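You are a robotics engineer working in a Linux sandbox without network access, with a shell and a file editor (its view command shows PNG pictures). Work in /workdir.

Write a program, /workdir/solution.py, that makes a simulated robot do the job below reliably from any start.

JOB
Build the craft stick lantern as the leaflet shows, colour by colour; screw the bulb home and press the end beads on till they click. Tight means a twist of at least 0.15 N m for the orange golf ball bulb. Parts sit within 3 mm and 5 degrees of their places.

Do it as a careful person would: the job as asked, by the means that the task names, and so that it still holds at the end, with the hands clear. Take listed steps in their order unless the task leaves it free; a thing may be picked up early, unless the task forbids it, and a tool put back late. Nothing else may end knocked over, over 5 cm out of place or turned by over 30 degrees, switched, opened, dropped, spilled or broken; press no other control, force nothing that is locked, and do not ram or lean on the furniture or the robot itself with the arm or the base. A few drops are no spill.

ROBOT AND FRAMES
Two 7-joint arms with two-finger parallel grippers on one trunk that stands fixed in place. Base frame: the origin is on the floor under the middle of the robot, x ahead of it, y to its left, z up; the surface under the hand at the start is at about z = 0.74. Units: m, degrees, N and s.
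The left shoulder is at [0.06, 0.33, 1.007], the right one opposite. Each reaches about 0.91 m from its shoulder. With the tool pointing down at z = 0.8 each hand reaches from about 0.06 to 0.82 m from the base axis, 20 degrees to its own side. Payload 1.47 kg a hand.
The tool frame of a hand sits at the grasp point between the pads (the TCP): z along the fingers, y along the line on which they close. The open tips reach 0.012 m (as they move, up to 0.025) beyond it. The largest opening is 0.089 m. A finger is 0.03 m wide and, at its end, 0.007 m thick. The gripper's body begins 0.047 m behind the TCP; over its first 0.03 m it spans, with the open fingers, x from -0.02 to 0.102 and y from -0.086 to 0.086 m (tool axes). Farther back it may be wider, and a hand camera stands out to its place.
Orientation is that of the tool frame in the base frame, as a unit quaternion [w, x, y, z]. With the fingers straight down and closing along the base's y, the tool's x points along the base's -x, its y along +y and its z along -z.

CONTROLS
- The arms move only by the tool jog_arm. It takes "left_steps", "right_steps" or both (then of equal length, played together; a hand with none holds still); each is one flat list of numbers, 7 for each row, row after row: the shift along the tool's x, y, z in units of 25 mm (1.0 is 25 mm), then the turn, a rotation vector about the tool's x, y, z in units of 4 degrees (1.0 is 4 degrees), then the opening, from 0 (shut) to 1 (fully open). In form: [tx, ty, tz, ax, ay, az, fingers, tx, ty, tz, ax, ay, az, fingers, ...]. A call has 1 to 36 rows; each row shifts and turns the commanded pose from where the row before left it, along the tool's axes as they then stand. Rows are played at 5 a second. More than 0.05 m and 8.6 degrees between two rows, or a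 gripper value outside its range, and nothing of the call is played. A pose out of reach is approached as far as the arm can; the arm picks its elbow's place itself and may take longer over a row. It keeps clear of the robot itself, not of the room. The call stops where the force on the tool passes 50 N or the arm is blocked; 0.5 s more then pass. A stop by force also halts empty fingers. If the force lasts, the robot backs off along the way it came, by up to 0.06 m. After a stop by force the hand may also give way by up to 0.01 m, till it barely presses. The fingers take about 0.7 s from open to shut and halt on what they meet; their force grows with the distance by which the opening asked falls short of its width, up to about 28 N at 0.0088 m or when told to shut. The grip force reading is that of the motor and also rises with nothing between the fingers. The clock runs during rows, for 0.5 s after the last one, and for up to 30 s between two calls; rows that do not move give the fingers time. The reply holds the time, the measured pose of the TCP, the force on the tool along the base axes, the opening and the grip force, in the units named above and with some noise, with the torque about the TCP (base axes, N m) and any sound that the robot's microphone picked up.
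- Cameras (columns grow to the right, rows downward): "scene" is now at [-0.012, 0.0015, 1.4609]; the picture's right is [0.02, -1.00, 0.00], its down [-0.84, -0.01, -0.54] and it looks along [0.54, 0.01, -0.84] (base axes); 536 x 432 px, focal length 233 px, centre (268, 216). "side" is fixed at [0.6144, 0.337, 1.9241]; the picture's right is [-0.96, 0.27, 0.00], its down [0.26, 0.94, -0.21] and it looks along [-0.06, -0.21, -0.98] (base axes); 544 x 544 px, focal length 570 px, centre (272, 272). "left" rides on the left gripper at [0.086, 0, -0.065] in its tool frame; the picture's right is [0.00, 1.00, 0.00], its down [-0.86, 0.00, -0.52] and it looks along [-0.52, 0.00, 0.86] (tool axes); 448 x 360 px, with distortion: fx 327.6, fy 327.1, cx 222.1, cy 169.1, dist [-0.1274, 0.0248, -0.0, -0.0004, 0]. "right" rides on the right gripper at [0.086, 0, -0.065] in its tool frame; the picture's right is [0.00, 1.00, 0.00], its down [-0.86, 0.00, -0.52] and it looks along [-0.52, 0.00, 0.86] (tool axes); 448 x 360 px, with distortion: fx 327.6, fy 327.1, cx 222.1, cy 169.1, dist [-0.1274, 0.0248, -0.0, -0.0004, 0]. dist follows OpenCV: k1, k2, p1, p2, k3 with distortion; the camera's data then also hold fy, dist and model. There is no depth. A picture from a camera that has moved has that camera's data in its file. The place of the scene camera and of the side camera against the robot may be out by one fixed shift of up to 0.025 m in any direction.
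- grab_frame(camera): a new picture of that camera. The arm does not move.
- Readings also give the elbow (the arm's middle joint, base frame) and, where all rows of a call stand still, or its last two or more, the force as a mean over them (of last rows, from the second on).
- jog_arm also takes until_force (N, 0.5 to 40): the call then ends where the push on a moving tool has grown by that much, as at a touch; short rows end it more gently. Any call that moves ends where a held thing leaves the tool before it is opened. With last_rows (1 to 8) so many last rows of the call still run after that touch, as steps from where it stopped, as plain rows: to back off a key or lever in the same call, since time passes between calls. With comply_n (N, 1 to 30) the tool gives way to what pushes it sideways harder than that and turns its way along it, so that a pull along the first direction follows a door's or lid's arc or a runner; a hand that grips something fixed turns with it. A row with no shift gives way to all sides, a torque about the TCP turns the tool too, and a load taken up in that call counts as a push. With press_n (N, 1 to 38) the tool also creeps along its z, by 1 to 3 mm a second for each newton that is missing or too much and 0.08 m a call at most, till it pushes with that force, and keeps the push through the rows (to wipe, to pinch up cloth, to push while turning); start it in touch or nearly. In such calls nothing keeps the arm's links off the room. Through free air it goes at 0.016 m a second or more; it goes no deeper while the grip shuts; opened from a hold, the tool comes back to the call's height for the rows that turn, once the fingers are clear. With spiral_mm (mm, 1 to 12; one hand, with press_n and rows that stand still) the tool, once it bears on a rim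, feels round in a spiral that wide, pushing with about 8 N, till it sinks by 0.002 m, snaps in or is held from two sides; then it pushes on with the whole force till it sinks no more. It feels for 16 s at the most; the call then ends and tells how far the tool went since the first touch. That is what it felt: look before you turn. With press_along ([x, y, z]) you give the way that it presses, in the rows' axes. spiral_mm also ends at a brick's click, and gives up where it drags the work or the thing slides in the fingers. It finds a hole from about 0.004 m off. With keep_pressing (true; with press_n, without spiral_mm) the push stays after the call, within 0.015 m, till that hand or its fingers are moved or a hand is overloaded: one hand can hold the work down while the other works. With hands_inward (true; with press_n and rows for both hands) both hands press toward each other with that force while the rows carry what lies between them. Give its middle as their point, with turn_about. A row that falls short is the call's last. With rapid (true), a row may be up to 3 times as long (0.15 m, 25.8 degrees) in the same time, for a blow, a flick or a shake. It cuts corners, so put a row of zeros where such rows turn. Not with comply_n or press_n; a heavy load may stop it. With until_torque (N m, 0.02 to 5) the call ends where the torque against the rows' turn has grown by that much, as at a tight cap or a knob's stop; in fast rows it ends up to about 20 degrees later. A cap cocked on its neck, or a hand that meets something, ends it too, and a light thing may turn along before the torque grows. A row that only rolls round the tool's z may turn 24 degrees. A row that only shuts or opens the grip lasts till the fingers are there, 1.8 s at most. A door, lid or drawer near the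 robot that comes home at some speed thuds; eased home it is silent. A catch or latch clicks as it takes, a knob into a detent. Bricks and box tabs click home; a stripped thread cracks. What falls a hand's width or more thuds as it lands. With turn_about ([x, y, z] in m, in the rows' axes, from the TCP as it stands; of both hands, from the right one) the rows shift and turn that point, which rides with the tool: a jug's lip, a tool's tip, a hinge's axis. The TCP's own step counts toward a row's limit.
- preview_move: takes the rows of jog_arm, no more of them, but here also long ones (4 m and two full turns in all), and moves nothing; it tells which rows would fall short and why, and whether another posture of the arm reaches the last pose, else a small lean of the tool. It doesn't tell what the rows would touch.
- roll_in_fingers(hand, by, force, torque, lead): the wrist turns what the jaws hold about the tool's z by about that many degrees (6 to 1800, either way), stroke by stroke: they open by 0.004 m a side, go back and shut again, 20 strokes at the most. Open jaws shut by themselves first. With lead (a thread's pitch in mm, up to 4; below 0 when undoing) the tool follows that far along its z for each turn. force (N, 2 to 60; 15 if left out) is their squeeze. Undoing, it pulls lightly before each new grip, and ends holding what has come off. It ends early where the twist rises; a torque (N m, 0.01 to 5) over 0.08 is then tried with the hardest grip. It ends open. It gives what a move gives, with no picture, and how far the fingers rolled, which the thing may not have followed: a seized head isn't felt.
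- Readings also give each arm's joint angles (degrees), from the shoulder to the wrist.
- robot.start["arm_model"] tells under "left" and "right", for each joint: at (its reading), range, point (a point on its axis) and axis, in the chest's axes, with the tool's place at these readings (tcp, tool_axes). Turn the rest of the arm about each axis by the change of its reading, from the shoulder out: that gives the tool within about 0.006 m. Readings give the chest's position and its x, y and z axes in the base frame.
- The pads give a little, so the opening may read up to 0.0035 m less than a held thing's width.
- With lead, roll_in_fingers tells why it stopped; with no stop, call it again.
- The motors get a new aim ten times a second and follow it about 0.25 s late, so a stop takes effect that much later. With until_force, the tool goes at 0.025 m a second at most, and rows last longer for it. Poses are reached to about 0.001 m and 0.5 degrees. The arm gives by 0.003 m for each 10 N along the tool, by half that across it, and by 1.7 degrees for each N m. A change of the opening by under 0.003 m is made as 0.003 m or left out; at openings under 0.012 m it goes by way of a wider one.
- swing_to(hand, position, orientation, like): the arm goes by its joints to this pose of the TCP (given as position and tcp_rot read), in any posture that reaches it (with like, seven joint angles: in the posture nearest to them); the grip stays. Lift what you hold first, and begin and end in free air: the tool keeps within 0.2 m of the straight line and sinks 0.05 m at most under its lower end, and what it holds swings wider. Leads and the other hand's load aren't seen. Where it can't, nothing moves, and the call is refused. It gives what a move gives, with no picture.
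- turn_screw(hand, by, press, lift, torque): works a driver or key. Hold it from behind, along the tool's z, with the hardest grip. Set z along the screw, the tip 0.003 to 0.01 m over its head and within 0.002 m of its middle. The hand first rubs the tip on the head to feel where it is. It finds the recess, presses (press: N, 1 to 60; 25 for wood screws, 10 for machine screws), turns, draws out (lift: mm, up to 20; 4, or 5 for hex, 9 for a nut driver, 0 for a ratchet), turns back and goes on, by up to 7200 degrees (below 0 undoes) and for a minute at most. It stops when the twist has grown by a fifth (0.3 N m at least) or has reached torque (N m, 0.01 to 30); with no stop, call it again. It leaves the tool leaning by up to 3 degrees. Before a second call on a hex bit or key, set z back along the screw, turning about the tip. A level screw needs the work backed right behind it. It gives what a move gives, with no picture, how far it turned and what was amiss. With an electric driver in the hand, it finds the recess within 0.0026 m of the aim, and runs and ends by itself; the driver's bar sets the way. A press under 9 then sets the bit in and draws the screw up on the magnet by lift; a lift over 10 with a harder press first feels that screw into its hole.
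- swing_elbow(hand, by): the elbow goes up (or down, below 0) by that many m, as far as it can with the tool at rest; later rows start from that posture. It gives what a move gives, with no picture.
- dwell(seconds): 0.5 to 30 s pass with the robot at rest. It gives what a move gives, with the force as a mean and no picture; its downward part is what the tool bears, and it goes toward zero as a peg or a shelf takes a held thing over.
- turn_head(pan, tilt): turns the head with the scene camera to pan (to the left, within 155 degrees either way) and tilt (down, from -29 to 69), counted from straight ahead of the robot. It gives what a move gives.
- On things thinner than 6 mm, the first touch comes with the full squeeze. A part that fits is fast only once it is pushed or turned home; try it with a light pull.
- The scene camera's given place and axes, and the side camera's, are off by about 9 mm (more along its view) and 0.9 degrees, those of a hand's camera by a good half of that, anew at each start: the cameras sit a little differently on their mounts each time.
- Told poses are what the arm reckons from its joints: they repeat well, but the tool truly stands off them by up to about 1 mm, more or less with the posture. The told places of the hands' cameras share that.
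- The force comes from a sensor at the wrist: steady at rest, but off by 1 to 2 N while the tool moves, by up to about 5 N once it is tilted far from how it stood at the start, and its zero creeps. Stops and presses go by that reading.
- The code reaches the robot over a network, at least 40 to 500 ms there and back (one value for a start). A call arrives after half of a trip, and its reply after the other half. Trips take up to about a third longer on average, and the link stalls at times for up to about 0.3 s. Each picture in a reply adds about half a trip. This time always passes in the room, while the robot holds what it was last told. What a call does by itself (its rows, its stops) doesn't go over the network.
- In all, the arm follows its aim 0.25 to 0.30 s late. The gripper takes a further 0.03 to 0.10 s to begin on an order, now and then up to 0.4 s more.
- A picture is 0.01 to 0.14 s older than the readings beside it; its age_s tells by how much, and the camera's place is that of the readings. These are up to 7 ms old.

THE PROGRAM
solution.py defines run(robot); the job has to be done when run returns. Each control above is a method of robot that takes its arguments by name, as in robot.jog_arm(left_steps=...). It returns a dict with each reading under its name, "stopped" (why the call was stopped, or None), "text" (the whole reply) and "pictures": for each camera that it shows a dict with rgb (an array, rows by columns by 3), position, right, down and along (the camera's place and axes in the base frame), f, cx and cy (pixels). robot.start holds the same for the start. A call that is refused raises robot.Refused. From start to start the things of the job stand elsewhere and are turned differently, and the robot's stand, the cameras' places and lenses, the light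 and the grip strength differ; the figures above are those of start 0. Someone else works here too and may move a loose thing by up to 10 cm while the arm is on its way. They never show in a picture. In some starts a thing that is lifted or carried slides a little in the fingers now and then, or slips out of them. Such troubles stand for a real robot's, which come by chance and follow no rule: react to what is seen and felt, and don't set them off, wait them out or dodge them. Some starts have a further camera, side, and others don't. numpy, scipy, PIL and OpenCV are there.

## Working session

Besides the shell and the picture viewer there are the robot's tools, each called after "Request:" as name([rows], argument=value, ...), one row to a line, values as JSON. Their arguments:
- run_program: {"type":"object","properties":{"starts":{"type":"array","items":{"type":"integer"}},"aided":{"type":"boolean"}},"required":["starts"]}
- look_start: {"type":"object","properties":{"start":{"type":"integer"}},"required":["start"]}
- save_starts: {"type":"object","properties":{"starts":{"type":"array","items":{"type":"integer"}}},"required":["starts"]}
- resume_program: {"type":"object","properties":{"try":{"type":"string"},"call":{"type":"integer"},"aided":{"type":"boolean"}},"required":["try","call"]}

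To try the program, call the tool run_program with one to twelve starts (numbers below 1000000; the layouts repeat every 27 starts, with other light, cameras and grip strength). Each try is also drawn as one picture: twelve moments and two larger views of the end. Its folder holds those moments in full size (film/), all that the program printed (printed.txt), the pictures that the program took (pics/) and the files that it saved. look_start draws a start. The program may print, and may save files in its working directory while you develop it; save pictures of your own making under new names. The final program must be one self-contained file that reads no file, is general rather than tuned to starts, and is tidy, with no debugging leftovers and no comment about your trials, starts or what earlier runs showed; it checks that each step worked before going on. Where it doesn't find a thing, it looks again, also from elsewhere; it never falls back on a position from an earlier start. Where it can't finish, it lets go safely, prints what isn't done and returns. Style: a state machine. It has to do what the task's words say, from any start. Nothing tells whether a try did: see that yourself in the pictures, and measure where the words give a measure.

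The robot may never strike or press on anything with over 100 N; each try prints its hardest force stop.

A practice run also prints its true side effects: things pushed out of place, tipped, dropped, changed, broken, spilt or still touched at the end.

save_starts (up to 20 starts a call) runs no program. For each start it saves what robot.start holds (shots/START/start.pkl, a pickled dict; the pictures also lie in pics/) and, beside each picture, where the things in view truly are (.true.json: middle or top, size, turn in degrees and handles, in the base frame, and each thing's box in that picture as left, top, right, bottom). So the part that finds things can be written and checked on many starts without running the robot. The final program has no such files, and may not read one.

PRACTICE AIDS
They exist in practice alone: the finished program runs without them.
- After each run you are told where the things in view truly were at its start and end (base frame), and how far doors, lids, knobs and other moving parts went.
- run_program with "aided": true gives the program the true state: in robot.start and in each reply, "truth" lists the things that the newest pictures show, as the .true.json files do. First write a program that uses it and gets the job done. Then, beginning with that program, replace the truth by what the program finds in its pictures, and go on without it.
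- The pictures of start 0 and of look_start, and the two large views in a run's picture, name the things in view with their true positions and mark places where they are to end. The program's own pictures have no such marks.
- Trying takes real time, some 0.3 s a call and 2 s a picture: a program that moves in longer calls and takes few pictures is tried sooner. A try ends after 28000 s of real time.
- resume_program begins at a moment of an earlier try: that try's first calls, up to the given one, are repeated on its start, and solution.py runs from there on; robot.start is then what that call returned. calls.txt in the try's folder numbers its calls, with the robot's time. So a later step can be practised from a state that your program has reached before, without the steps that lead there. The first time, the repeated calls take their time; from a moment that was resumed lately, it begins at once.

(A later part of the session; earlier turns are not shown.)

```bash
cd /workdir && cat src/h_plan.py
```

```text
# ---------------------------------------------------------------- planning: costs of poses, routes of parts, paths

HOVER = 0.05           # a hand comes down on a part from this far above its grasp
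DRAW_BACK = 0.09       # hands that meet come from this far behind, and go back as far
MARGINS = (0.006, 0.003)       # the room on each side of a part between open fingers
DRAG = 0.04            # how far a slat is drawn out from between others
REGRASP = 6            # the cost of changing the grasp once

# state: the name of the job's state that carries it out; goal: the pose that the part is to get
Choice = namedtuple("Choice", "cost state arm tool opening grasp goal", defaults=[None] * 6)
NO_WAY = Choice(np.inf)


def best_of(*choices):
    return min(choices, key=lambda choice: choice.cost)


def spread(poses, points):
    """The points as they stand at each of the poses."""
    poses = np.asarray(poses, np.float32)
    return points.astype(np.float32) @ poses[:, :3, :3].transpose(0, 2, 1) + poses[:, None, :3, 3]


def lifted(poses, by):
    poses = np.array(poses)
    poses[..., 2, 3] += by
    return poses


def crowding(terrain, tools, opening, may_lift=0.0):
    """The cost of being near things for a hand at these poses, and the lift (up to may_lift) that helps."""
    cost, lift = np.full(len(tools), np.inf), np.zeros(len(tools))
    rows = np.flatnonzero(tools[:, 2, 2] < -0.35)
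    hand = hand_points(round(opening, 3))
    backs = np.abs(hand[0][:, 1]) > opening / 2 + 0.005
    for chunk in np.array_split(rows, len(rows) // 500 + 1) if len(rows) else ():
        fingers, body = (spread(tools[chunk], points) for points in hand)
        tight = np.maximum(terrain.sunk(fingers, 0.002) + 0.001, terrain.sunk(body, 0.006) + 0.003)
        wide = np.maximum(terrain.sunk(fingers[:, backs], 0.008), terrain.sunk(body, 0.012) + 0.004)
        doubt = [terrain.under(terrain.doubt, points) for points in (fingers, body)]
        wanted = [tight + 0.001, wide * (may_lift > 0.02), doubt[0].max(1) * (may_lift < 0.02)]
        lift[chunk] = np.clip(np.max(wanted, 0), 0, may_lift)
        tight, wide = tight - lift[chunk], wide - lift[chunk]
        cost[chunk] = np.where(tight > 0.003, np.inf, 18 * ramp(tight, 0, 0.003)) + 1.5 * ramp(wide, 0, 0.006)
        cost[chunk] += np.minimum(sum(2 * (ramp(d - lift[chunk, None], 0, 0.035) ** 3).sum(1) for d in doubt), 40)
    return cost, lift


def strain(terrain, arm, cost, *stations):
    """The cost with that of the arm's postures added; each station holds a pose for every entry of the cost."""
    cost = np.array(cost, float)
    for tools in stations:
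        rows = np.flatnonzero(np.isfinite(cost))
        if len(rows):
            q, awkward = arm.kin.solve(tools[rows])
            forearm = arm.kin.forearm(q)
            clear = (terrain.sunk(forearm, 0.055) < -0.055) & clear_of_other(arm, forearm, tools[rows])
            cost[rows] += np.where(clear, awkward / len(stations), np.inf)
    for T in arm.barred:
        alike = np.sum(tools[:, :3, :3] * T[:3, :3], (1, 2)) > 2.9
        cost[alike & (norm(tools[:, :3, 3] - T[:3, 3]) < 0.12)] += 5
    return cost


def parking(side):
    return hand_down((0.44, 0.35 * side, TABLE + 0.56), 0, 25)


def clear_of_other(arm, forearm, tools):
    """Whether the forearm and the hand keep away from the other arm's shoulder, and from its hand where that parks."""
    shoulder = arm.kin.shoulder * (1, -1, 1)
    other = [apply(parking(-arm.side), np.linspace(0, -0.25, 4)[:, None] * UP),
             np.linspace(shoulder - 0.25 * UP, shoulder + 0.1 * UP, 5)]
    own = np.hstack([forearm, spread(tools, np.array([(0, 0, -0.16), (0.04, 0, -0.08)]))])
    return norm(own[:, :, None] - np.vstack(other)).min((1, 2)) > 0.215


class Routes:
    """The cheapest ways for a part of a kind from where it lies to one of the places (in the base's axes).

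    If no grasp serves for both ends, the part is put down and taken anew, or given to the other hand.
    With no places, it is only to be taken away.
    """

    def __init__(self, world, arms, kind, places, base=None):
        self.world, self.arms, self.kind, self.places = world, arms, kind, places
        self.base = world.base if base is None else base
        self.terrain = Terrain(world)
        self.rests = self.from_rest = None
        self.mounting = lru_cache(None)(lambda arm, k: self.mount(arm, kind.grasps[k]))
        self.to_go = lru_cache(None)(lambda arm, k: self.onward(arm, kind.grasps[k], self.mounting(arm, k)).cost)

    def onward(self, arm, grasp, direct):
        """The best next move for a hand with this grasp, given its best way to mount the part at once."""
        if direct.cost < REGRASP + 3:
            return direct
        return best_of(direct, self.set_down(arm, grasp), self.hand_over(arm, grasp))

    def mount(self, arm, grasp):
        """The best way to bring the held part home: tool is the lowest pose that the hand can go down to."""
        best, opening = NO_WAY, grasp.width + 0.008
        for place in self.places if grasp.exact else ():
            twins = np.array(self.kind.twins(place))
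            entry = self.kind.mouth - place[2, 3]
            home = self.base @ twins @ grasp.tool
            cost, lift = crowding(self.terrain, home, opening, entry - self.kind.engage)
            tools = lifted(home, lift)
            cost = strain(self.terrain, arm, cost + 20 * lift, tools, lifted(home, entry + 0.025))
            k = cost.argmin()
            best = best_of(best, Choice(cost[k], "mount", arm, tools[k], opening, grasp, twins[k]))
        return best

    def access(self, poses, grasp, margin, arms, may_lift, tilts=(0,)):
        """For parts at the poses: each arm's cost of the grasp, with the hand's pose."""
        about = [pose(self.kind.anchor) @ turn("y", tilt) @ pose(-self.kind.anchor) for tilt in tilts]
        ways = [[twin @ tilt for twin in self.kind.twins(T) for tilt in about] for T in poses]
        tools = np.concatenate(ways) @ grasp.tool
        cost, lift = crowding(self.terrain, tools, grasp.width + 2 * margin, may_lift)
        cost += np.resize(np.abs(tilts), len(cost)) / 8 + 300 * np.minimum(lift, 0.006) + 300 * (MARGINS[0] - margin)
        tools = lifted(tools, lift)
        ends = np.cumsum([len(way) for way in ways])
        found = {}
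        for arm in arms:
            total = strain(self.terrain, arm, cost, tools, lifted(tools, HOVER))
            rows = [start + total[start:end].argmin() for start, end in zip([0, *ends], ends)]
            found[arm] = total[rows], tools[rows]
        return found

    def release(self, grasp, arms):
        return self.access(self.rests, grasp, 0.004, arms, self.kind.release_drop, self.kind.release_tilts)

    def weigh_rests(self):
        """Finds free places to put the part down, and the cost from each; a round part may need up to three."""
        kind, arms = self.kind, self.arms
        radius = min(kind.size / 2 + 0.02, 0.095)
        spots = self.terrain.benches(radius, self.base[:3, 3], [arm.kin.shoulder for arm in arms])
        self.rests = [pose(spot) @ rest for spot in spots for rest in kind.rests()]
        if not self.rests:
            return
        grasps = [grasp for grasp in kind.grasps if grasp.exact or kind.round]
        to_go = {arm: [self.mounting(arm, k).cost for k in range(len(grasps))] for arm in arms}
        taking = [self.access(self.rests, grasp, MARGINS[0], arms, grasp.spare) for grasp in grasps]
        putting = [self.release(grasp, arms) for grasp in grasps]
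        for _ in range(3):
            self.from_rest = np.min([take[arm][0] + grasp.cost + cost for arm in arms
                                     for grasp, take, cost in zip(grasps, taking, to_go[arm])], 0)
            for arm in arms:
                by_rest = [np.min(put[arm][0] + self.from_rest) + REGRASP for put in putting]
                to_go[arm] = np.minimum(to_go[arm], by_rest)

    def set_down(self, arm, grasp):
        """The best way to put the held part down for another grasp."""
        if self.rests is None:
            self.weigh_rests()
        if not self.rests:
            return NO_WAY
        cost, tools = self.release(grasp, [arm])[arm]
        cost += self.from_rest + REGRASP
        k = cost.argmin()
        return Choice(cost[k], "set_down", arm, tools[k], grasp.width + 0.01, grasp, self.rests[k])

    def hand_over(self, giver, held):
        """The best way for the other hand to take a slat that is held from below or from the side."""
        if not isinstance(self.kind, Slat) or held.tool[2, 2] < -0.6:
            return NO_WAY
        taker = self.arms[1 - self.arms.index(giver)]

        def reach(arm, tools, cost):
            cost = np.where((tools[:, 1, 2] * arm.side < -0.4) & (tools[:, 2, 2] < 0.2), cost, np.inf)
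            return strain(self.terrain, arm, cost, tools, tools @ shift(z=-DRAW_BACK))

        def swept(tool, opening):
            points = np.vstack(hand_points(round(opening, 3)))
            return np.vstack([apply(tool @ shift(z=-back), points) for back in (0, 0.03, 0.06)])

        air = np.array([hand_down((x, 0, self.world.table + 0.3), yaw, pitch) @ turn("z", roll) @ inv(held.tool)
                        for x in (0.38, 0.46) for yaw in np.array([30, 50, 70, 90]) * -giver.side
                        for pitch in (45, 65, 85) for roll in range(0, 360, 30)])
        given = reach(giver, air @ held.tool, np.full(len(air), REGRASP))
        giving, best = cKDTree(swept(held.tool, held.width + 0.014)), NO_WAY
        for (k, grasp), twin in product(enumerate(self.kind.grasps), self.kind.twins(np.eye(4))):
            tool, opening = twin @ grasp.tool, grasp.width + 0.016
            if grasp.exact and np.isinf(giving.query(swept(tool, opening), distance_upper_bound=0.009)[0].min()):
                cost = given + grasp.cost + self.mounting(taker, k).cost
                cost = reach(taker, air @ tool, np.where(cost < best.cost, cost, np.inf))
                n = cost.argmin()
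                best = best_of(best, Choice(cost[n], "hand_over", taker, air[n] @ tool, opening, grasp, air[n]))
        return best

    def pick(self, part, failed=()):
        """The best way to take a loose part; failed holds the hand's poses of earlier tries."""
        best = NO_WAY
        T = part.pose if self.places else self.kind.as_taken_anyhow(part.pose)
        for (k, grasp), margin in product(enumerate(self.kind.grasps), MARGINS):
            least = REGRASP if self.places and not grasp.exact else 0
            if grasp.cost + least < best.cost:
                for arm, ((cost,), (tool,)) in self.access([T], grasp, margin, self.arms, grasp.spare).items():
                    cost += grasp.cost + arm.parked * 0.5
                    cost += sum(8 * np.less(apart(other, tool), (0.01, 18)).all() for other in failed)
                    if cost + least < best.cost:
                        cost += self.to_go(arm, k) if self.places else 0
                        best = best_of(best, Choice(cost, None, arm, tool, grasp.width + 2 * margin, grasp))
        return best


def press_pose(terrain, arms, centre, radius):
    """The best (arm, pose) for shut fingers to bear on a ball from above."""
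    tools = np.array([hand_down(centre, yaw, pitch) @ shift(z=-radius - tip_reach(0))
                      for pitch in range(0, 41, 8) for yaw in range(0, 360, 15)])
    cost = crowding(terrain, lifted(tools, 0.008), 0.0)[0] + 30 * (1 + tools[:, 2, 2])
    return cheapest([strain(terrain, arm, cost + arm.parked, tools, lifted(tools, 0.03)) for arm in arms], arms, tools)


def screwing_pose(terrain, arms, centre):
    """The best (arm, pose) to turn the bulb from, with the wrist free to roll either way."""
    tools = np.array([hand_down(centre, yaw) @ shift(z=0.018 - tip_reach(0.045)) for yaw in range(0, 360, 15)])
    costs = [np.abs(arm.kin.solve(tools)[0][:, 6]) / 60 + arm.parked / 2 for arm in arms]
    return cheapest([strain(terrain, *pair, tools, lifted(tools, HOVER)) for pair in zip(arms, costs)], arms, tools)


def dragging_poses(terrain, arms, slats):
    """The best (arm, (first pose, last pose)) for a fingertip's edge to draw one of the slats along its length."""
    ways, cost = [], []
    for rank, slat in enumerate(slats):
        for T in slat.kind.twins(slat.pose):
            ahead = apply(T, [(x, 0, 0.004) for x in np.arange(0.09, 0.08 + DRAG, 0.005)])
            beside = apply(T, list(product(np.arange(0, 0.075, 0.005), (-0.018, 0.018), [0.012])))
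            price = 10 * np.sum(terrain.under(np.maximum(terrain.grown(0.006), terrain.doubt), ahead) > 0)
            price += 5 * rank + np.sum(terrain.under(terrain.height, beside) > 0)
            for yaw, pitch in product(range(0, 360, 30), (20, 35)):
                tool = hand_down(apply(T, LAYER * UP), yaw, pitch) @ shift(0.015, 0, -tip_reach(0))
                ways.append((tool, pose(DRAG * T[:3, 0]) @ tool))
                cost.append(price + pitch / 10)
    if not ways:
        raise OutOfReach("nothing can be taken or drawn out of the way")
    first, last = np.array(ways).swapaxes(0, 1)
    cost += crowding(terrain, lifted(first, 0.003), 0.0)[0] + crowding(terrain, lifted(last, 0.003), 0.0)[0]
    return cheapest([strain(terrain, arm, cost, last, lifted(first, 0.03)) for arm in arms], arms, ways)


def cheapest(costs, arms, tools):
    if not np.isfinite(np.min(costs)):
        raise OutOfReach("no hand can get there")
    arm, k = np.unravel_index(np.argmin(costs), np.shape(costs))
    return arms[arm], tools[k]


def viewpoint(terrain, arms, target, distance, earlier, whim):
    """The best (arm, pose) for a clear look at the target, from elsewhere than the earlier pictures."""
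    directions = [UP] + [apply(turn("z", azimuth) @ turn("y", tilt), UP)
                         for tilt in (20, 40) for azimuth in range(0, 360, 30)]
    tools, cost = [], []
    for direction in directions:
        eye = target + distance * direction
        blocked = terrain.sunk(np.linspace(target + 0.05 * direction, eye, 40), 0.012) > 0
        angles = [np.degrees(np.arccos(min(1, np.dot(direction, unit(shot.eye - target))))) for shot in earlier]
        price = 30 * blocked + sum(max(0, 50 - angle) ** 2 / 150 for angle in angles)
        price += (0 if earlier else 8 * (1 - direction[2])) + whim * CHANCE.random()
        for roll in range(0, 360, 30):
            tools.append(frame_from(eye, -direction, np.array([0, 1.0, 0])) @ turn("z", roll) @ inv(MOUNT))
            cost.append(price + 2 * (1 + tools[-1][2, 2]))
    tools = np.array(tools)
    clear = terrain.sunk(spread(tools, np.vstack(hand_points(0.07))), 0.03) < -0.035
    cost = np.where(clear & (tools[:, 2, 2] < -0.3), cost, np.inf)
    return cheapest([strain(terrain, arm, cost, tools) + np.abs(arm.kin.solve(tools)[0] - arm.joints).max(1) / 60
                     + 2 * arm.parked for arm in arms], arms, tools)


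def path(terrain, arm, goal, cloud):
    """A way for a hand with this cloud of points: up to a first pose, a swing to a second, down to the goal."""
    def ladder(T):
        back = unit((arm.kin.shoulder - T[:3, 3]) * (1, 1, 0))
        rungs = [(rise + pull / 2, pose(UP * rise + back * pull) @ T)
                 for rise in (0, 0.03, 0.06, 0.1, 0.14, 0.19, 0.25) for pull in (0, 0.6 * rise, 0.6 * rise + 0.06)]
        q, awkward = arm.kin.solve([rung for _, rung in rungs])
        depth = max(0, terrain.sunk(apply(T, cloud), 0.004)) + 0.001
        for (price, rung), posture, extra in zip(rungs, q, awkward):
            line = [pose(p, T[:3, :3]) for p in np.linspace(T[:3, 3], rung[:3, 3], 8)]
            if np.isfinite(extra) and terrain.sunk(spread(line, cloud), 0.004).max() < depth:
                yield price + extra / 100, rung, posture

    now = arm.kin.solve([arm.aim])[0][0]
    starts = [(price, T, arm.joints + q - now) for price, T, q in ladder(arm.aim)] or [(0, arm.aim, arm.joints)]
    for start, end in sorted(product(starts, ladder(goal)), key=lambda pair: pair[0][0] + pair[1][0]):
        postures = np.linspace(start[2], end[2], 6 + int(np.abs(end[2] - start[2]).max() / 3))
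        tools = arm.kin.forward(np.radians(postures))[0]
        forearm = arm.kin.forearm(postures)
        clear = clear_of_other(arm, forearm, tools)
        if (terrain.sunk(spread(tools, cloud), 0.025).max() < -0.015 and terrain.sunk(forearm, 0.055).max() < -0.065
                and clear[clear.argmax():].all()):
            return start[1], end[1], end[2]
    raise OutOfReach(f"there is no clear way for the {arm.name} arm")
```

```bash
cd /workdir && cat src/d_vision.py src/e_find.py
```

```text
# ---------------------------------------------------------------- pictures

MOUNT = pose((0.086, 0, -0.065), np.array([[0, 1, 0], [-0.8563, 0, -0.5165], [-0.5165, 0, 0.8563]]).T)


class Shot:
    """A picture of a hand camera, with its geometry."""

    def __init__(self, picture, tcp, gap, mount_error):
        axes = np.column_stack([picture["right"], picture["down"], picture["along"]])
        self.tool = pose(tcp, Rotation.from_matrix(axes @ MOUNT[:3, :3].T).as_matrix())
        self.remount(mount_error)
        self.focal = np.array([picture["f"], picture.get("fy", picture["f"])])
        self.centre = np.array([picture["cx"], picture["cy"]])
        self.dist = np.array(picture.get("dist", np.zeros(5)), float)
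        self.rgb = picture["rgb"].astype(np.float32)
        self.size = self.rgb.shape[:2]
        self.smooth = cv2.GaussianBlur(self.rgb, (0, 0), 0.6)
        self.hidden = self.cover([Piece(corners(box)) for box in finger_boxes(gap)], self.tool, grow=9)
        self.colours = colour_maps(self.smooth, ~self.hidden)

    def remount(self, mount_error):
        self.camera = self.tool @ MOUNT @ mount_error

    def without(self, pieces, grow=5):
        """The same picture with whatever these pieces cover left out."""
        shot = copy(self)
        shot.hidden = self.hidden | self.cover(pieces, np.eye(4), grow)
        return shot

    def shows(self, points, margin=4):
        """Which of the points are in the picture and not hidden."""
        pixels = self.project(points)
        columns, rows = np.clip(np.round(pixels).astype(int), 0, np.array(self.size[::-1]) - 1).T
        return self.inside(pixels, margin) & ~self.hidden[rows, columns].T & (self.rays(points)[1] > 0.03)

    @property
    def eye(self):
        return self.camera[:3, 3]

    def rays(self, points, camera=None):
        """Points as undistorted picture coordinates, and their depths."""
        local = apply(inv(self.camera if camera is None else camera), points)
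        return local[..., :2] / np.maximum(local[..., 2:], 0.01), local[..., 2]

    def distort(self, xy):
        k1, k2, p1, p2, k3 = self.dist
        x, y = xy[..., 0], xy[..., 1]
        r2 = np.minimum(x * x + y * y, 1.5)
        scale = 1 + r2 * (k1 + r2 * (k2 + r2 * k3))
        tangential = np.stack([2 * p1 * x * y + p2 * (r2 + 2 * x * x), p1 * (r2 + 2 * y * y) + 2 * p2 * x * y], -1)
        return (xy * scale[..., None] + tangential) * self.focal + self.centre

    def project(self, points, camera=None):
        return self.distort(self.rays(points, camera)[0])

    def direction(self, pixels):
        pixels = np.asarray(pixels, float)
        xy = (pixels - self.centre) / self.focal
        for _ in range(12):
            xy = xy + (pixels - self.distort(xy)) / self.focal
        return unit(np.concatenate([xy, np.ones_like(xy[..., :1])], -1) @ self.camera[:3, :3].T)

    def on_level(self, pixels, z):
        d = self.direction(pixels)
        return self.eye + d * ((z - self.eye[2]) / np.minimum(d[..., 2], -0.05))[..., None]

    def inside(self, pixels, margin=0):
        return np.all((pixels >= margin) & (pixels <= np.array(self.size[::-1]) - 1 - margin), -1)

    def cover(self, pieces, T, grow=1):
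        """The pixels that a model at T covers."""
        mask = (self.draw(pieces, T)[0] >= 0).astype(np.uint8)
        return cv2.dilate(mask, cv2.getStructuringElement(cv2.MORPH_ELLIPSE, (grow, grow))) > 0

    def draw(self, pieces, T):
        """Paints the pieces far to near: the picture of their ranks, and each one's outline in its model."""
        eye = apply(inv(T), self.eye)
        shown = [piece for piece in pieces if piece.views[0] <= abs(unit(eye - piece.middle)[2]) <= piece.views[1]]
        order = sorted(shown, key=lambda piece: -abs(eye[2] - piece.middle[2]) - 0.002 * norm(eye - piece.middle))
        ranks, outlines = np.full(self.size, -1, np.int16), []
        for rank, piece in enumerate(order):
            xy, depth = self.rays(apply(T, piece.points))
            if depth.min() < 0.012 or np.abs(xy).min(0).max() > 3:
                outlines.append((piece, None, None))
                continue
            hull = cv2.convexHull((xy * 1000).astype(np.float32), returnPoints=False)[:, 0]
            hull = np.append(hull, hull[0])
            run = np.append(0, np.cumsum(norm(np.diff(xy[hull], axis=0)) + 1e-9)) * self.focal[0]
            count = int(np.clip(run[-1] / 3, 12, 400))
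            at = (np.arange(count) + 0.5) * run[-1] / count
            points = np.column_stack([np.interp(at, run, piece.points[hull, k]) for k in range(3)])
            pixels = self.project(apply(T, points))
            cv2.fillPoly(ranks, [np.round(np.clip(pixels, -2000, 2000) * 16).astype(np.int32)], rank, shift=4)
            outlines.append((piece, points, pixels))
        return ranks, outlines

    def edges(self, pieces, T):
        """The visible outline of a model at T: model points, outward normals in the picture, and pieces."""
        ranks, outlines = self.draw(pieces, T)
        names = np.array([piece.colour for piece, _, _ in outlines] + [""])
        found = []
        for rank, (piece, points, pixels) in enumerate(outlines):
            if points is None or piece.weight == 0:
                continue
            tangent = unit(np.roll(pixels, -1, 0) - np.roll(pixels, 1, 0))
            normal = np.column_stack([tangent[:, 1], -tangent[:, 0]])
            keep = self.inside(pixels, 5)
            points, pixels, normal = points[keep], pixels[keep], normal[keep]
            within, beyond = (ranks[tuple(np.round(pixels + d * normal).astype(int).T[::-1])] for d in (-1.5, 2.0))
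            keep = (within <= rank) & (beyond < rank) & (names[beyond] != piece.colour)
            keep &= ~self.hidden[tuple(np.round(pixels).astype(int).T[::-1])]
            found.append((points[keep], normal[keep], np.full(keep.sum(), piece)))
        if not found:
            return np.zeros((0, 3)), np.zeros((0, 2)), np.zeros(0, object)
        return tuple(np.concatenate(column) for column in zip(*found))


def sample(image, pixels):
    pixels = pixels.astype(np.float32)
    return cv2.remap(image, pixels[..., 0], pixels[..., 1], cv2.INTER_LINEAR, borderMode=cv2.BORDER_REPLICATE)


def ramp(value, low, high):
    return np.clip((value - low) / (high - low), 0, 1)


def colour_maps(rgb, visible):
    """How much each pixel looks like each of the kit's colours, from 0 to 1."""
    top = rgb.max(2)
    grey = visible & (top - rgb.min(2) < 0.2 * top) & (top > 50) & (top < 240)
    cast = np.median(rgb[grey], 0) if grey.mean() > 0.05 else np.ones(3)
    balanced = rgb * np.clip(cast.mean() / cast * (0.97, 1.0, 1.02), 0.88, 1.12).astype(np.float32)
    hue, strength, value = cv2.split(cv2.cvtColor(balanced / 255, cv2.COLOR_RGB2HSV))

    def near(centre, width, edge):
        return ramp(np.abs(wrap(hue - centre)), width + edge, width)

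    lit = ramp(value, 0.06, 0.14)
    return {
        "red": near(0, 8, 5) * ramp(strength, 0.35, 0.5) * lit,
        "green": near(125, 30, 20) * ramp(strength, 0.25, 0.4) * lit,
        "yellow": near(51, 7, 4) * ramp(strength, 0.52, 0.66) * ramp(value, 0.15, 0.3),
        "blue": near(220, 15, 12) * ramp(strength, 0.35, 0.55) * ramp(value, 0.04, 0.1),
        "orange": near(29, 7, 5) * ramp(strength, 0.55, 0.7) * lit,
        "bright orange": near(28, 7, 5) * ramp(strength, 0.6, 0.74) * ramp(value, 0.38, 0.52),
        "brown": near(20, 8, 6) * ramp(strength, 0.25, 0.38) * ramp(value, 0.8, 0.65) * lit,
        "cream": near(38, 14, 12) * ramp(strength, 0.04, 0.09) * ramp(strength, 0.36, 0.28) * ramp(value, 0.3, 0.45),
        "grey": ramp(strength, 0.24, 0.16) * lit,
        "board": near(39, 6, 3) * ramp(strength, 0.16, 0.24) * ramp(strength, 0.68, 0.6) * lit,
        "coloured": ramp(strength, 0.25, 0.35) * lit,
    }


# how many pixels within its outline a colour may first show; glossy rims mirror their surroundings
VIVID = {"red": (1, 2), "green": (1, 2), "yellow": (1, 2), "blue": (2, 4), "orange": (2, 5, 9)}


def edge_strength(shot, pixels, normals, pieces, offsets):
    """How much the picture looks like each outline point at the offsets along its normal."""
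    line = pixels[:, None] + normals[:, None] * offsets[:, None]
    out, along = normals[:, None], normals[:, None, ::-1] * (1, -1)
    step = sum(sample(shot.smooth, line + 0.8 * out + k * along) - sample(shot.smooth, line - 0.8 * out + k * along)
               for k in (-0.8, 0.8))
    contrast = norm(step) / 2
    belief = contrast / (contrast + 25) * ramp(contrast, 3, 8)
    names = np.array([piece.colour for piece in pieces])
    for name in set(names) & set(VIVID):
        rows = names == name
        beyond, *within = (sample(shot.colours[name], line[rows] - d * out[rows]) for d in (-3, *VIVID[name]))
        belief[rows] *= (0.1 + 0.9 * np.max(within, 0)) * (1 - 0.7 * beyond)
    rows = names == "hole"
    belief[rows] *= np.where(step[rows].sum(2) > 0, 1, 0.2)
    return contrast, belief


class Fit:
    """A model's pose fitted to its outline in one or more pictures."""

    def __init__(self, shots, pieces, T, slack, reaches=(7, 5, 3, 2.5, 2)):
        """slack: how far T may be off, along (m) and about (degrees) its own axes."""
        self.shots, self.pose, self.support, self.score, self.seen = shots, T, 0.0, 0.0, 0
        prior = 1 / np.concatenate([slack[:3], np.radians(slack[3:])])
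        change = np.zeros(6)
        for reach in reaches:
            matches = [self.match(shot, pieces, reach) for shot in shots]
            self.seen = sum(len(match[1]) for match in matches)
            if self.seen < 10:
                return

            def residuals(v):
                return np.concatenate([np.sum((shot.project(apply(T @ twist(v), points)) - target) * normals, 1)
                                       for shot, points, normals, target, _, _ in matches])

            belief = np.concatenate([match[4] for match in matches])
            self.pieces = np.concatenate([match[5] for match in matches])
            trust = belief * [piece.weight for piece in self.pieces]
            r = residuals(change)
            J = np.column_stack([residuals(change + d) - r for d in np.eye(6) * 1e-5]) / 1e-5
            step = np.zeros(6)
            for scale in (reach, reach / 2, reach / 3.5):
                w = trust / (1 + ((r + J @ step) / scale) ** 2) ** 2
                H = J.T @ (J * w[:, None]) + np.diag(prior ** 2)
                step = -np.linalg.solve(H, J.T @ (w * r) + prior ** 2 * change)
            change = change + step
            self.pose, self.misses = T @ twist(change), r + J @ step
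        self.good = (np.abs(self.misses) < 1.2) & (belief > 0.12)
        self.support = float(self.good.mean())
        self.score = float(np.sum(belief / (1 + (self.misses / 0.7) ** 2)) / (self.seen + 10))

    def match(self, shot, pieces, reach):
        points, normals, owners = shot.edges(pieces, self.pose)
        if not len(points):
            return shot, points, normals, normals, np.zeros(0), owners
        pixels = shot.project(apply(self.pose, points))
        offsets = np.arange(-reach - 0.5, reach + 0.6, 0.5)
        contrast, belief = edge_strength(shot, pixels, normals, owners, offsets)
        before, at, after = contrast[:, :-2], contrast[:, 1:-1], contrast[:, 2:]
        belief = belief[:, 1:-1] * (at >= before) * (at > after)
        best = (np.arange(len(points)), np.argmax(belief * np.exp(-0.5 * (offsets[1:-1] / reach) ** 2), 1))
        fine = 0.25 * (after - before)[best] / np.maximum(2 * at - before - after, 1e-3)[best]
        target = pixels + normals * (offsets[1:-1][best[1]] + np.clip(fine, -0.3, 0.3))[:, None]
        return shot, points, normals, target, belief[best], owners

    def share(self, colour, unseen=0.0):
        """How much of the visible outline of that colour was found."""
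        rows = [piece.colour == colour for piece in self.pieces] if self.seen >= 10 else []
        return float(self.good[rows].mean()) if sum(rows) > 5 else unseen


# ---------------------------------------------------------------- finding things in a picture

TABLE = 0.74           # rough height of the table; the pictures refine it
BOARD = 0.008          # thickness of the boards that most parts lie on
CELL = 0.002
CHANCE = np.random.default_rng(0)


class Plan:
    """A colour of a picture redrawn as a plan of the level z."""

    def __init__(self, shot, image, z):
        h, w = shot.size
        rim = shot.on_level([(0, 0), (w / 2, 0), (w, 0), (0, h), (w / 2, h), (w, h)], z)[:, :2]
        self.low = np.maximum(rim.min(0), shot.eye[:2] - 0.45)
        high = np.maximum(np.minimum(rim.max(0), shot.eye[:2] + 0.45), self.low + 0.05)
        x, y = np.meshgrid(np.arange(self.low[0], high[0], CELL), np.arange(self.low[1], high[1], CELL))
        self.points = np.stack([x, y, np.full_like(x, z)], -1)
        pixels = shot.project(self.points)
        self.seen = (shot.inside(pixels) & (sample(shot.hidden.astype(np.float32), pixels) < 0.5)).astype(np.float32)
        self.value = sample(image.astype(np.float32), pixels) * self.seen

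    def matches(self, distance, radius, yaws, least, count, seen=0.6, apart_by=0.012):
        """Where a shape stands out from its surroundings: (point, yaw); distance(x, y) is below 0 within it."""
        n = int(radius / CELL) + 5
        x, y = np.meshgrid(*[np.arange(-n, n + 1) * CELL] * 2)
        best, best_yaw = np.zeros_like(self.value), np.zeros_like(self.value)
        for yaw in yaws if self.value.sum() > 10 else ():
            c, s = np.cos(np.radians(yaw)), np.sin(np.radians(yaw))
            d = distance(c * x + s * y, c * y - s * x)
            body, band = ((k / k.sum()).astype(np.float32) for k in (d < -0.001, (d > 0.002) & (d < 0.009)))
            cover, both = (cv2.filter2D(image, -1, kernel, borderType=cv2.BORDER_CONSTANT)
                           for image, kernel in ((self.seen, body), (self.value, body - band)))
            score = np.where(cover > seen, both / np.sqrt(np.maximum(cover, seen)), 0)
            best_yaw[score > best] = yaw
            best = np.maximum(best, score)
        peaks = np.argwhere((best > least) & (best == ndimage.maximum_filter(best, 2 * int(apart_by / CELL) + 1)))
        peaks = sorted(map(tuple, peaks), key=lambda cell: -best[cell])[:count]
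        return [(self.points[cell], float(best_yaw[cell])) for cell in peaks]


def stick_distance(x, y):
    return np.hypot(np.maximum(np.abs(x) - 0.065, 0), y) - 0.009


def round_blobs(shot, colour, radius, z):
    """The middles of patches of a colour that are about as wide as a ball of that radius at height z."""
    mask = ndimage.binary_fill_holes(shot.colours[colour] > 0.5)
    depth = cv2.GaussianBlur(cv2.distanceTransform(np.pad(mask, 1).astype(np.uint8), cv2.DIST_L2, 5), (0, 0), 1)
    labels, count = ndimage.label(mask)
    for row, column in ndimage.maximum_position(depth[1:-1, 1:-1], labels, range(1, count + 1)):
        distance = shot.rays(shot.on_level((column, row), z))[1]
        size = (depth[row + 1, column + 1] + 0.8) * distance / shot.focal[0]
        area = np.sum(labels == labels[row, column]) * (distance / shot.focal[0]) ** 2
        if 0.65 * radius < size < 1.4 * radius and area < 8 * radius ** 2 and not shot.hidden[row, column]:
            yield shot.on_level((column, row), z)


def plate_spots(shot, table):
    """Rough poses of the bare base, by its brown plate."""
    def distance(x, y):
        return np.maximum(np.abs(x), np.abs(y)) - 0.08

    plan = Plan(shot, shot.colours["brown"], table + PLATE_TOP)
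    return [pose(point - UP * PLATE_TOP) @ turn("z", yaw)
            for point, yaw in plan.matches(distance, 0.115, range(0, 90, 4), 0.3, 2, seen=0.65)]


def calibrate(sightings):
    """How the camera sits on its mount, from the holes of slats seen from several sides: (shot, pose) pairs."""
    ends = np.array([(-PITCH, 0, LAYER), (PITCH, 0, LAYER)])
    slats, seen = [], []
    for shot, T in sightings:
        holes = apply(T, ends)
        pixels = shot.project(holes)
        if T[2, 2] < 0.9 or not shot.shows(holes, 8).all():
            continue
        same = [k for k, slat in enumerate(slats) if norm((slat - holes).mean(0)[:2]) < 0.02]
        if not same:
            slats.append(holes)
        k = same[0] if same else len(slats) - 1
        seen.append((shot, k, pixels if np.dot(slats[k][1] - slats[k][0], T[:3, 0]) > 0 else pixels[::-1]))
    if len(seen) - len(slats) < 4:
        return None

    def residuals(x, levels=None):
        points = np.array(slats) + x[6:].reshape(-1, 2, 3)
        error = MOUNT @ twist(x[:6])
        misses = [(shot.project(points[k], shot.tool @ error) - pixels).ravel() for shot, k, pixels in seen]
        lengths = (norm(points[:, 0] - points[:, 1]) - 2 * PITCH) / 0.0005
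        heights = [] if levels is None else (points[..., 2] - levels).ravel() / 0.001
        return np.concatenate(misses + [lengths, heights, x[:3] / 0.04, x[3:6] / 0.06, x[6:] / 0.2])

    x = least_squares(residuals, np.zeros(6 + 6 * len(slats)), x_scale=1e-3, loss="soft_l1").x
    tops = np.array(slats)[..., 2] + x[6:].reshape(-1, 2, 3)[..., 2]
    levels = TABLE + LAYER + BOARD * (tops > np.median(tops) - BOARD / 2)
    for loss in ("soft_l1", "cauchy"):
        x = least_squares(residuals, x, x_scale=1e-3, loss=loss, f_scale=0.3, args=(levels,)).x
    return twist(x[:6]) if np.median(np.abs(residuals(x)[:4 * len(seen)])) < 0.5 else None


def triangulate(shots, pixels):
    """Where the rays of two pictures come closest, and by how much they miss."""
    a, b = (shot.direction(p) for shot, p in zip(shots, pixels))
    across = np.cross(a, b)
    between = shots[1].eye - shots[0].eye
    depth = np.sum(np.cross(between, b) * across, 1) / np.maximum(np.sum(across ** 2, 1), 1e-9)
    return shots[0].eye + a * depth[:, None], np.abs(unit(across) @ between)


def find_leaflet(shots, table):
    """The standing leaflet from two pictures side by side: the pose of its foot's middle, its width and its top."""
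    greys = [cv2.cvtColor(shot.rgb.astype(np.uint8), cv2.COLOR_RGB2GRAY) for shot in shots]
    sift = cv2.SIFT_create(contrastThreshold=0.02)
    (first, a), (second, b) = (sift.detectAndCompute(grey, (~shot.hidden).astype(np.uint8))
                               for grey, shot in zip(greys, shots))
    if min(len(first), len(second)) < 30:
        return None
    pairs = [best for best, other in cv2.BFMatcher().knnMatch(a, b, 2) if best.distance < 0.8 * other.distance]
    if len(pairs) < 30:
        return None
    points, miss = triangulate(shots, ([first[m.queryIdx].pt for m in pairs], [second[m.trainIdx].pt for m in pairs]))
    points = points[(miss < 0.003) & (points[:, 2] > table + 0.015) & (norm(points - shots[0].eye) < 0.9)]
    if len(points) < 30:
        return None
    trios = points[CHANCE.integers(len(points), size=(300, 3))]
    normals = unit(np.cross(trios[:, 1] - trios[:, 0], trios[:, 2] - trios[:, 0]))
    near = np.abs(np.sum((points - trios[:, :1]) * normals[:, None], 2)) < 0.004
    points = points[near[np.argmax(near.sum(1) * (np.abs(normals[:, 2]) < 0.8) * (norm(normals) > 0.5))]]
    if len(points) < 30:
        return None
    middle = points.mean(0)
    normal = np.linalg.svd(points - middle, full_matrices=False)[2][2]
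    normal *= np.sign(np.dot(normal, shots[0].eye - middle))
    sheet = frame_from(middle, normal, np.cross(UP, normal))
    sheet = sheet @ shift(y=(table - middle[2]) / sheet[2, 1])
    (left, _, _), (right, top, _) = np.percentile(apply(inv(sheet), points), (0.5, 99.5), axis=0)
    return sheet @ shift(x=(left + right) / 2), right - left + 0.03, top + 0.015
```

```bash
cd /workdir && cat src/f_kinds.py src/c_models.py
```

```text
# ---------------------------------------------------------------- how each kind of part is found, held and put down

# tool: the hand's pose in the part's axes; exact: whether the part can be mounted from this grasp;
# spare: how much higher the hand may stay if something is in its way
Grasp = namedtuple("Grasp", "tool width cost exact spare")


def grasp(at, pitch, width, depth, cost, exact=False, aside=0.0, lean=0.0):
    """The hand comes from the z side of at; the pads meet its origin depth from their tips, aside from their middle."""
    tool = at @ hand_down((0, 0, 0), 0, pitch, lean) @ shift(-aside, 0, depth - tip_reach(width))
    spare = depth - 0.003 - width / 2 * np.tan(np.radians(abs(lean)))
    return Grasp(tool, width, cost, exact, max(spare, 0)) if spare > -0.001 else None


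def low_grasp(at, pitch, cost, exact=False, room=0.011, width=0.018, lean=0.0):
    """A grasp as deep as the room under it allows; a hand that slants much holds with the pads' lower corners."""
    a, b = np.radians([abs(pitch), abs(lean)])
    corner = 0.0 if exact and (room > 0.02 or abs(pitch) <= 30) else min(abs(pitch) / 3000, 0.010)
    depth = (room - (0.015 - corner) * np.sin(a)) / np.cos(a) - (width / 2 + 0.011) * np.sin(b)
    cost += (pitch / 25) ** 2 + (pitch < 0) * 0.3 + abs(lean) / 6
    return grasp(at, pitch, width, min(depth, 0.012 + 0.01 * np.sin(b)), cost, exact, -corner * np.sign(pitch), lean)


class Kind:
    """What parts of one sort have in common. Their axes: z up when mounted, origin in the middle underneath."""

    round = False
    count = 4
    mouth = POST_TOP          # the height over the base's foot at which it meets what it goes on
    engage = 0.020            # how far beyond that it has to be before it may be let go
    joints = [(0, 0, 0)]      # its points that meet the mouth
    push = 7                  # the force with which it is fed on
    slack_flat = (0.3, 0.3, 1)    # how far a part that lies flat may be turned from that
    release_tilts = (0,)
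    release_drop = 0.004

    def __init__(self, name, colour, model, anchor):
        self.name, self.colour, self.model, self.anchor = name, colour, model, UP * anchor
        self.hull = shell([list(zip(piece.points.min(0), piece.points.max(0))) for piece in model
                           if piece.colour != "hole"], 0.015)
        self.size = np.ptp(self.hull, axis=0).max()
        self.grasps = sorted(filter(None, self.list_grasps()), key=lambda grasp: (not grasp.exact, grasp.cost))

    def find(self, shot, table):
        """Fits of the parts of this kind that a picture shows."""
        fits = [self.identify([shot], point, yaw, table) for point, yaw in self.spots(shot, table)]
        return sorted(filter(self.believes, fits), key=lambda fit: -fit.score)

    def identify(self, shots, point, yaw, table, *known):
        """The best fit among the ways in which a part can lie at the point."""
        ray = shots[0].project(point)
        guesses = [pose(shots[0].on_level(ray, table + height)) @ turn("z", yaw) @ way @ pose(-self.anchor)
                   for height, way in self.ways()]
        return max((self.fit(shots, T) for T in [*known, *guesses]), key=self.merit)

    def fit(self, shots, T):
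        """The fit of a part that lies about as T says; one that is nearly level is taken to lie flat."""
        if abs(T[2, 2]) < 0.96:
            return Fit(shots, self.model, T, self.slack)
        up = UP if self.round else UP - T[2, 0] * T[:3, 0]
        flat = frame_from(apply(T, self.anchor), up * T[2, 2], T[:3, 0]) @ pose(-self.anchor)
        return Fit(shots, self.model, flat, (*self.slack[:3], *self.slack_flat))

    def merit(self, fit):
        return fit.score + 0.06 * (fit.pose[2, 2] > 0.9)

    def twins(self, T, step=15):
        """The poses in which the part takes up the same room as at T."""
        if not self.round:
            return [T, T @ turn("z", 180)]
        if abs(T[2, 2]) < 0.95:
            T, step = frame_from(T[:3, 3], T[:3, 2], UP), 180
        return [T @ turn("z", spin) for spin in range(0, 360, step)]

    def as_taken_anyhow(self, T):
        """The pose to plan a grasp for if it doesn't matter how the part ends up in the fingers."""
        return T

    def rests(self):
        """The ways to put it down on a floor at z = 0."""
        return [turn("z", yaw) for yaw in range(0, 180, 30)]


class Slat(Kind):
    joints = [(-PITCH, 0, 0), (PITCH, 0, 0)]
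    slack = (0.005, 0.005, 0.005, 2, 4, 4)
    slack_flat = (0.2, 4, 4)
    slack_in_hand = (0.003, 0.002, 0.002, 2, 4, 2)

    def __init__(self, colour):
        super().__init__(f"{colour} slat", colour, slat_model(colour), 0.014)

    def spots(self, shot, table):
        plan = Plan(shot, shot.colours[self.colour], table + 0.018)
        return plan.matches(stick_distance, 0.075, range(0, 180, 5), 0.25, 8, seen=0.7)

    def ways(self):
        return [(0.020, np.eye(4)), (0.005, turn("x", 180)), (0.013, turn("x", 92)), (0.013, turn("x", -92))]

    def believes(self, fit):
        ends = fit.share("hole", fit.share("foot", 1))
        return fit.seen > 50 and fit.share(self.colour) > 0.5 and ends > 0.4 and fit.support > 0.55 and fit.score > 0.2

    def merit(self, fit):
        return super().merit(fit) + 0.3 * fit.share("foot", 0.6)

    def list_grasps(self):
        """By the stick's edges; if it lies on its back, by a foot; if on its side, by the stick's faces."""
        pitches = range(-30, 51, 10)
        grasps = [low_grasp(shift(-0.006, 0, 0.014), pitch, 0, True) for pitch in pitches[:7]]
        grasps += [low_grasp(shift(x, 0, 0.014), pitch, 1 + 8 * ramp(-x, 0.055, 0.072), lean=lean) for pitch in pitches
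                   for x in (-0.072, -0.061, -0.05, -0.028, 0.015, 0.045) for lean in (0, -10, 10)]
        grasps += [low_grasp(shift(-PITCH, 0, 0.003) @ turn("x", 180) @ turn("z", yaw), pitch, abs(wrap(yaw)) / 90,
                             room=0.007, width=0.016) for yaw in range(0, 360, 30) for pitch in (0, -15, 15, 30, 45)]
        grasps += [low_grasp(shift(x, 0, 0.0135) @ turn("x", roll) @ shift(z=0.004), pitch, x > 0, room=0.010,
                             width=0.003, lean=lean) for x in (-0.034, 0.034) for roll in (-90, 90)
                   for pitch in (0, -15, 15, 30, 45) for lean in (0, -15, 15, -30, 30)]
        grasps += [low_grasp(shift(-0.071, 0, 0.0075) @ turn("x", roll), pitch, 3, room=0.007, width=0.015, lean=lean)
                   for roll in (-90, 90) for pitch in (0, -15, 15) for lean in (0, -15, 15)]
        return grasps


class Frame(Kind):
    count = 1
    joints = [(x, y, 0) for x, y in CORNERS]
    slack = (0.005, 0.005, 0.005, 3, 3, 4)
    slack_flat = slack[3:]
    slack_in_hand = (0.003, 0.003, 0.002, 3, 4, 2)

    def __init__(self):
        super().__init__("handle frame", "cream", frame_model(), 0.016)

    def spots(self, shot, table):
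        def distance(x, y):
            return np.minimum(stick_distance(x, np.abs(y) - PITCH), stick_distance(y, np.abs(x) - PITCH))

        return Plan(shot, shot.colours["cream"], table + 0.021).matches(distance, 0.1, range(0, 90, 4), 0.25, 2, 0.7)

    def ways(self):
        return [(0.021, np.eye(4)), (0.021, turn("z", 90))]

    def believes(self, fit):
        return fit.seen > 150 and fit.support > 0.5 and fit.share("hole") > 0.4

    def list_grasps(self):
        """By its handle or, only to bring it nearer, by one of its sticks."""
        grasps = [low_grasp(shift(x, 0, 0.047), pitch, abs(x) * 30, not lean, room=0.024, lean=lean)
                  for x in (0, -0.025) for pitch in range(-20, 51, 10) for lean in (0, -15, 15, -30, 30)]
        sticks = [shift(x, y, 0.016) for x in (-0.025, 0) for y in (-PITCH, PITCH)]
        sticks += [turn("z", 90) @ shift(x, y, 0.014) for x in (-0.041, -0.036, -0.028, 0.028) for y in (-PITCH, PITCH)]
        return grasps + [low_grasp(at, pitch, 1, room=0.012, lean=lean)
                         for at in sticks for pitch in range(0, 51, 10) for lean in (0, -12, 12)]


class Bulb(Kind):
    round = True
    count = 1
    mouth = SOCKET_TOP
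    engage = 0.014
    push = 10
    slack = (0.005, 0.005, 0.005, 7, 7, 1)
    slack_in_hand = (0.002, 0.002, 0.002, 2, 4, 1)

    def __init__(self):
        super().__init__("bulb", "orange", bulb_model(), GLOBE)

    def spots(self, shot, table):
        return [(point, 0) for point in round_blobs(shot, "bright orange", 0.0225, table + 0.04)]

    def ways(self):
        return [(0.008 + GLOBE, np.eye(4))] + [(0.027, turn("z", yaw) @ turn("y", 78)) for yaw in range(0, 360, 24)]

    def believes(self, fit):
        return fit.seen > 20 and fit.share("orange") > 0.6

    def list_grasps(self):
        return [grasp(shift(z=GLOBE), angle, 0.045, depth, min(abs(angle), 60) / 25 + abs(aside) * 100,
                      abs(angle) <= 50, aside) for angle in range(-120, 121, 10)
                for depth, aside in ((0.018 if abs(angle) < 20 else 0.008, 0), (0.005, -0.011), (0.005, 0.011))]

    def rests(self):
        return [shift(z=0.0225) @ turn("z", yaw) @ turn("y", 75) @ shift(z=-GLOBE) for yaw in range(0, 360, 30)]


class Bead(Kind):
    round = True
    engage = 0.006
    push = 5
    slack = (0.004, 0.004, 0.004, 6, 1, 1)
    slack_in_hand = (0.0005, 0.001, 0.0005, 1, 2, 1)
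    release_tilts = (0, -15, 15)
    release_drop = 0.008

    def __init__(self):
        super().__init__("bead", "blue", bead_model(), 0.009)

    def spots(self, shot, table):
        return [(point, 0) for point in round_blobs(shot, "blue", 0.0095, table + 0.014)]

    def ways(self):
        lying = [turn("z", yaw) @ turn("y", 90) for yaw in range(0, 360, 30)]
        return [(0.014, way) for way in [np.eye(4), turn("x", 180)] + lying]

    def believes(self, fit):
        return fit.support > 0.4

    def merit(self, fit):
        """The outline tells the axis; the dark hole tells which end is which."""
        merit = fit.score + 0.02 * (fit.pose[2, 2] > 0.9)
        for shot, (z, sign) in product(fit.shots, ((0, -1), (0.017, 1))):
            facing = sign * np.dot(unit(shot.eye - fit.pose[:3, 3]), fit.pose[:3, 2])
            hole, rim = (apply(fit.pose, lathe([(r, z), (r + 0.001, z)])) for r in (0.0016, 0.0052))
            if facing > 0.2 and shot.shows(hole).all():
                inner, outer = (sample(shot.smooth[..., 2], shot.project(ring)[None]).mean() for ring in (hole, rim))
                merit += sign * 0.2 * min(facing, 0.6) * np.clip(inner / max(outer, 1) - 0.8, -0.3, 0.1)
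        return merit

    def list_grasps(self):
        return [grasp(shift(z=0.008), angle, 0.019, 0.0045, abs(aside) * 100 + min(abs(angle), 40) / 30,
                      abs(angle) <= 30, aside)
                for angle in range(-170, 181, 10) for aside in (0, -0.006, 0.006, -0.0105, 0.0105)]

    def as_taken_anyhow(self, T):
        return pose(apply(T, self.anchor) - self.anchor)

    def rests(self):
        lying = [shift(z=0.0095) @ turn("z", yaw) @ turn("y", 90) @ shift(z=-0.009) for yaw in range(0, 360, 30)]
        return [np.eye(4)] + lying


SLATS = {colour: Slat(colour) for colour in ("green", "yellow", "red")}
FRAME, BULB, BEAD = Frame(), Bulb(), Bead()


class Part:
    def __init__(self, kind, T):
        self.kind, self.pose = kind, T

    @property
    def middle(self):
        return apply(self.pose, self.kind.anchor)

    def pieces(self, share=1.0):
        return [piece.placed(self.pose, share) for piece in self.kind.model]

    def moved(self, T):
        return Part(self.kind, T @ self.pose)

    def identify(self, shots, table):
        return self.kind.identify(shots, self.middle, heading(self.pose[:3, 0]), table, self.pose)


# ---------------------------------------------------------------- shapes of the kit and of the hand

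PITCH = 0.060          # half the distance between two posts
LAYER = 0.015          # height of a slat with its feet
PLATE_TOP = 0.028
SOCKET_TOP = 0.080
POST_TOP = 0.145
GLOBE = 0.0515         # from the bulb's tip to the middle of its globe
CORNERS = np.array([(1, 1), (-1, 1), (-1, -1), (1, -1)]) * PITCH


class Piece:
    """A convex piece of a model, given by its corner points.

    weight is the say that its outline has in a fit; views is how steeply (the sine) it has to be looked at to show.
    """

    def __init__(self, points, colour="black", weight=1.0, views=(0, 1)):
        self.points, self.colour, self.weight, self.views = np.array(points, float), colour, weight, views
        self.middle = (self.points.min(0) + self.points.max(0)) / 2

    def placed(self, T, share=1.0):
        return Piece(apply(T, self.points), self.colour, self.weight * share, self.views)

    def spans(self, xy):
        return np.all((self.points[:, :2].min(0) < xy) & (xy < self.points[:, :2].max(0)))


def lathe(profile, x=0.0, y=0.0, n=28):
    """Points of a round body from its (radius, height) pairs."""
    a = np.linspace(0, 2 * np.pi, n, endpoint=False)
    return np.vstack([np.column_stack([x + r * np.cos(a), y + r * np.sin(a), np.full(n, z)]) for r, z in profile])


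def stick(low, high, half=0.0745, width=0.018):
    ring = [(width / 2, low), (width / 2, high)]
    return np.vstack([lathe(ring, x=end * (half - width / 2)) for end in (-1, 1)])


def corners(box):
    (x0, x1), (y0, y1), (z0, z1) = box
    return [(x, y, z) for x in (x0, x1) for y in (y0, y1) for z in (z0, z1)]


def foot_pieces(x, y, top):
    return [Piece(lathe([(0.008, 0), (0.008, 0.0125)], x, y), "foot", 0.2),
            Piece(lathe([(0.0036, top + 0.0001)], x, y), "hole", 2.0, (0.4, 1)),
            Piece(lathe([(0.0034, 0.0026)], x, y), "hole", 0.5, (0.6, 1))]


def slat_model(colour):
    """Seen from above, the stick's shaded side hardly shows; seen edge on, all of its thickness does."""
    sticks = [Piece(stick(0.0135, LAYER), colour, 0.5, (0.55, 1)), Piece(stick(0.012, LAYER), colour, 0.5, (0, 0.55))]
    return sticks + foot_pieces(-PITCH, 0, LAYER) + foot_pieces(PITCH, 0, LAYER)


def frame_model():
    pieces = [Piece(stick(0.044, 0.050, 0.075), "cream")]
    for side in (-PITCH, PITCH):
        pieces += [Piece(apply(shift(x=side) @ turn("z", 90), stick(0.013, 0.015)), "cream"),
                   Piece(apply(shift(y=side), stick(0.015, 0.017)), "cream"),
                   Piece(lathe([(0.006, 0.015), (0.006, 0.044)], side), "foot", 0.3)]
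    return pieces + [piece for x, y in CORNERS for piece in foot_pieces(x, y, 0.017)]


def bulb_model():
    a = np.radians(np.linspace(-20, 90, 13))
    globe = list(zip(0.0222 * np.cos(a), GLOBE + 0.0222 * np.sin(a)))
    return [Piece(lathe([(0.005, 0.0005), (0.011, 0.005)]), "black", 0.1),
            Piece(lathe([(0.0127, 0.005), (0.0127, 0.0245)]), "metal", 0.5),
            Piece(lathe([(0.0126, 0.0245)] + globe, n=40), "orange")]


def bead_model():
    profile = [(0.0079, 0), (0.0092, 0.003), (0.0093, 0.012), (0.0083, 0.0149), (0.0045, 0.0173), (0.001, 0.018)]
    return [Piece(lathe(profile), "blue")]


def base_model(stacked=(PLATE_TOP,) * 4):
    """The base; of each post only what stands out above the height to which it is stacked."""
    square = (-0.08, 0.08), (-0.08, 0.08)
    pieces = [Piece(corners((*square, (0.002, PLATE_TOP - 0.001))), "rim", 0.1),
              Piece(corners((*square, (PLATE_TOP - 0.001, PLATE_TOP - 0.001))), "brown", 0.3),
              Piece(lathe([(0.030, PLATE_TOP), (0.030, 0.046), (0.026, 0.050)]), "china", 0.3),
              Piece(lathe([(0.021, 0.050), (0.021, SOCKET_TOP)]), "white", 0.3),
              Piece(lathe([(0.0152, SOCKET_TOP + 0.0001)]), "hole", 0.5)]
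    for (x, y), height in zip(CORNERS, stacked):
        if height < POST_TOP:
            shaft = [(0.0029, height), (0.0029, POST_TOP - 0.0013), (0.0017, POST_TOP)]
            pieces.append(Piece(lathe(shaft, x, y, 16), "post", 2.0))
    return pieces


def tip_reach(gap):
    """How far the fingertips stand beyond the TCP; they swing on links."""
    return 0.012 + 0.055 * (np.sqrt(1 - ((gap / 2 - 0.009) / 0.055) ** 2) - 0.7644)


def finger_boxes(gap):
    g, tip = gap / 2, tip_reach(gap)
    half = [((-0.015, 0.015), (g, g + 0.007), (tip - 0.010, tip)),
            ((-0.016, 0.016), (g, g + 0.012), (tip - 0.045, tip - 0.010)),
            ((-0.012, 0.012), (g, g + 0.026), (tip - 0.062, tip - 0.045))]
    return half + [(x, (-y[1], -y[0]), z) for x, y, z in half]


def body_boxes(gap):
    """Knuckles, gripper body, wrist and camera."""
    return [((-0.014, 0.014), (-gap / 2 - 0.045, gap / 2 + 0.045), (-0.062, -0.038)),
            ((-0.025, 0.025), (-0.05, 0.05), (-0.07, -0.047)),
            ((-0.038, 0.038), (-0.05, 0.05), (-0.16, -0.07)),
            ((-0.056, -0.038), (-0.02, 0.02), (-0.112, -0.073)),
            ((-0.05, 0.05), (-0.05, 0.05), (-0.3, -0.16)),
            ((0.068, 0.102), (-0.015, 0.015), (-0.085, -0.048)),
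            ((0.038, 0.095), (-0.015, 0.015), (-0.16, -0.085))]


def shell(boxes, spacing):
    """Points all over the faces of boxes."""
    points = []
    for box in boxes:
        axes = [np.linspace(low, high, int(np.ceil((high - low) / spacing)) + 1) for low, high in box]
        lattice = np.stack(np.meshgrid(*axes), -1).reshape(-1, 3)
        points.append(lattice[np.isclose(lattice[..., None], box).any((1, 2))])
    return np.vstack(points)


@lru_cache
def hand_points(gap):
    """Points on the fingers and on the rest of the hand."""
    return shell(finger_boxes(gap), 0.008), shell(body_boxes(gap), 0.018)
```

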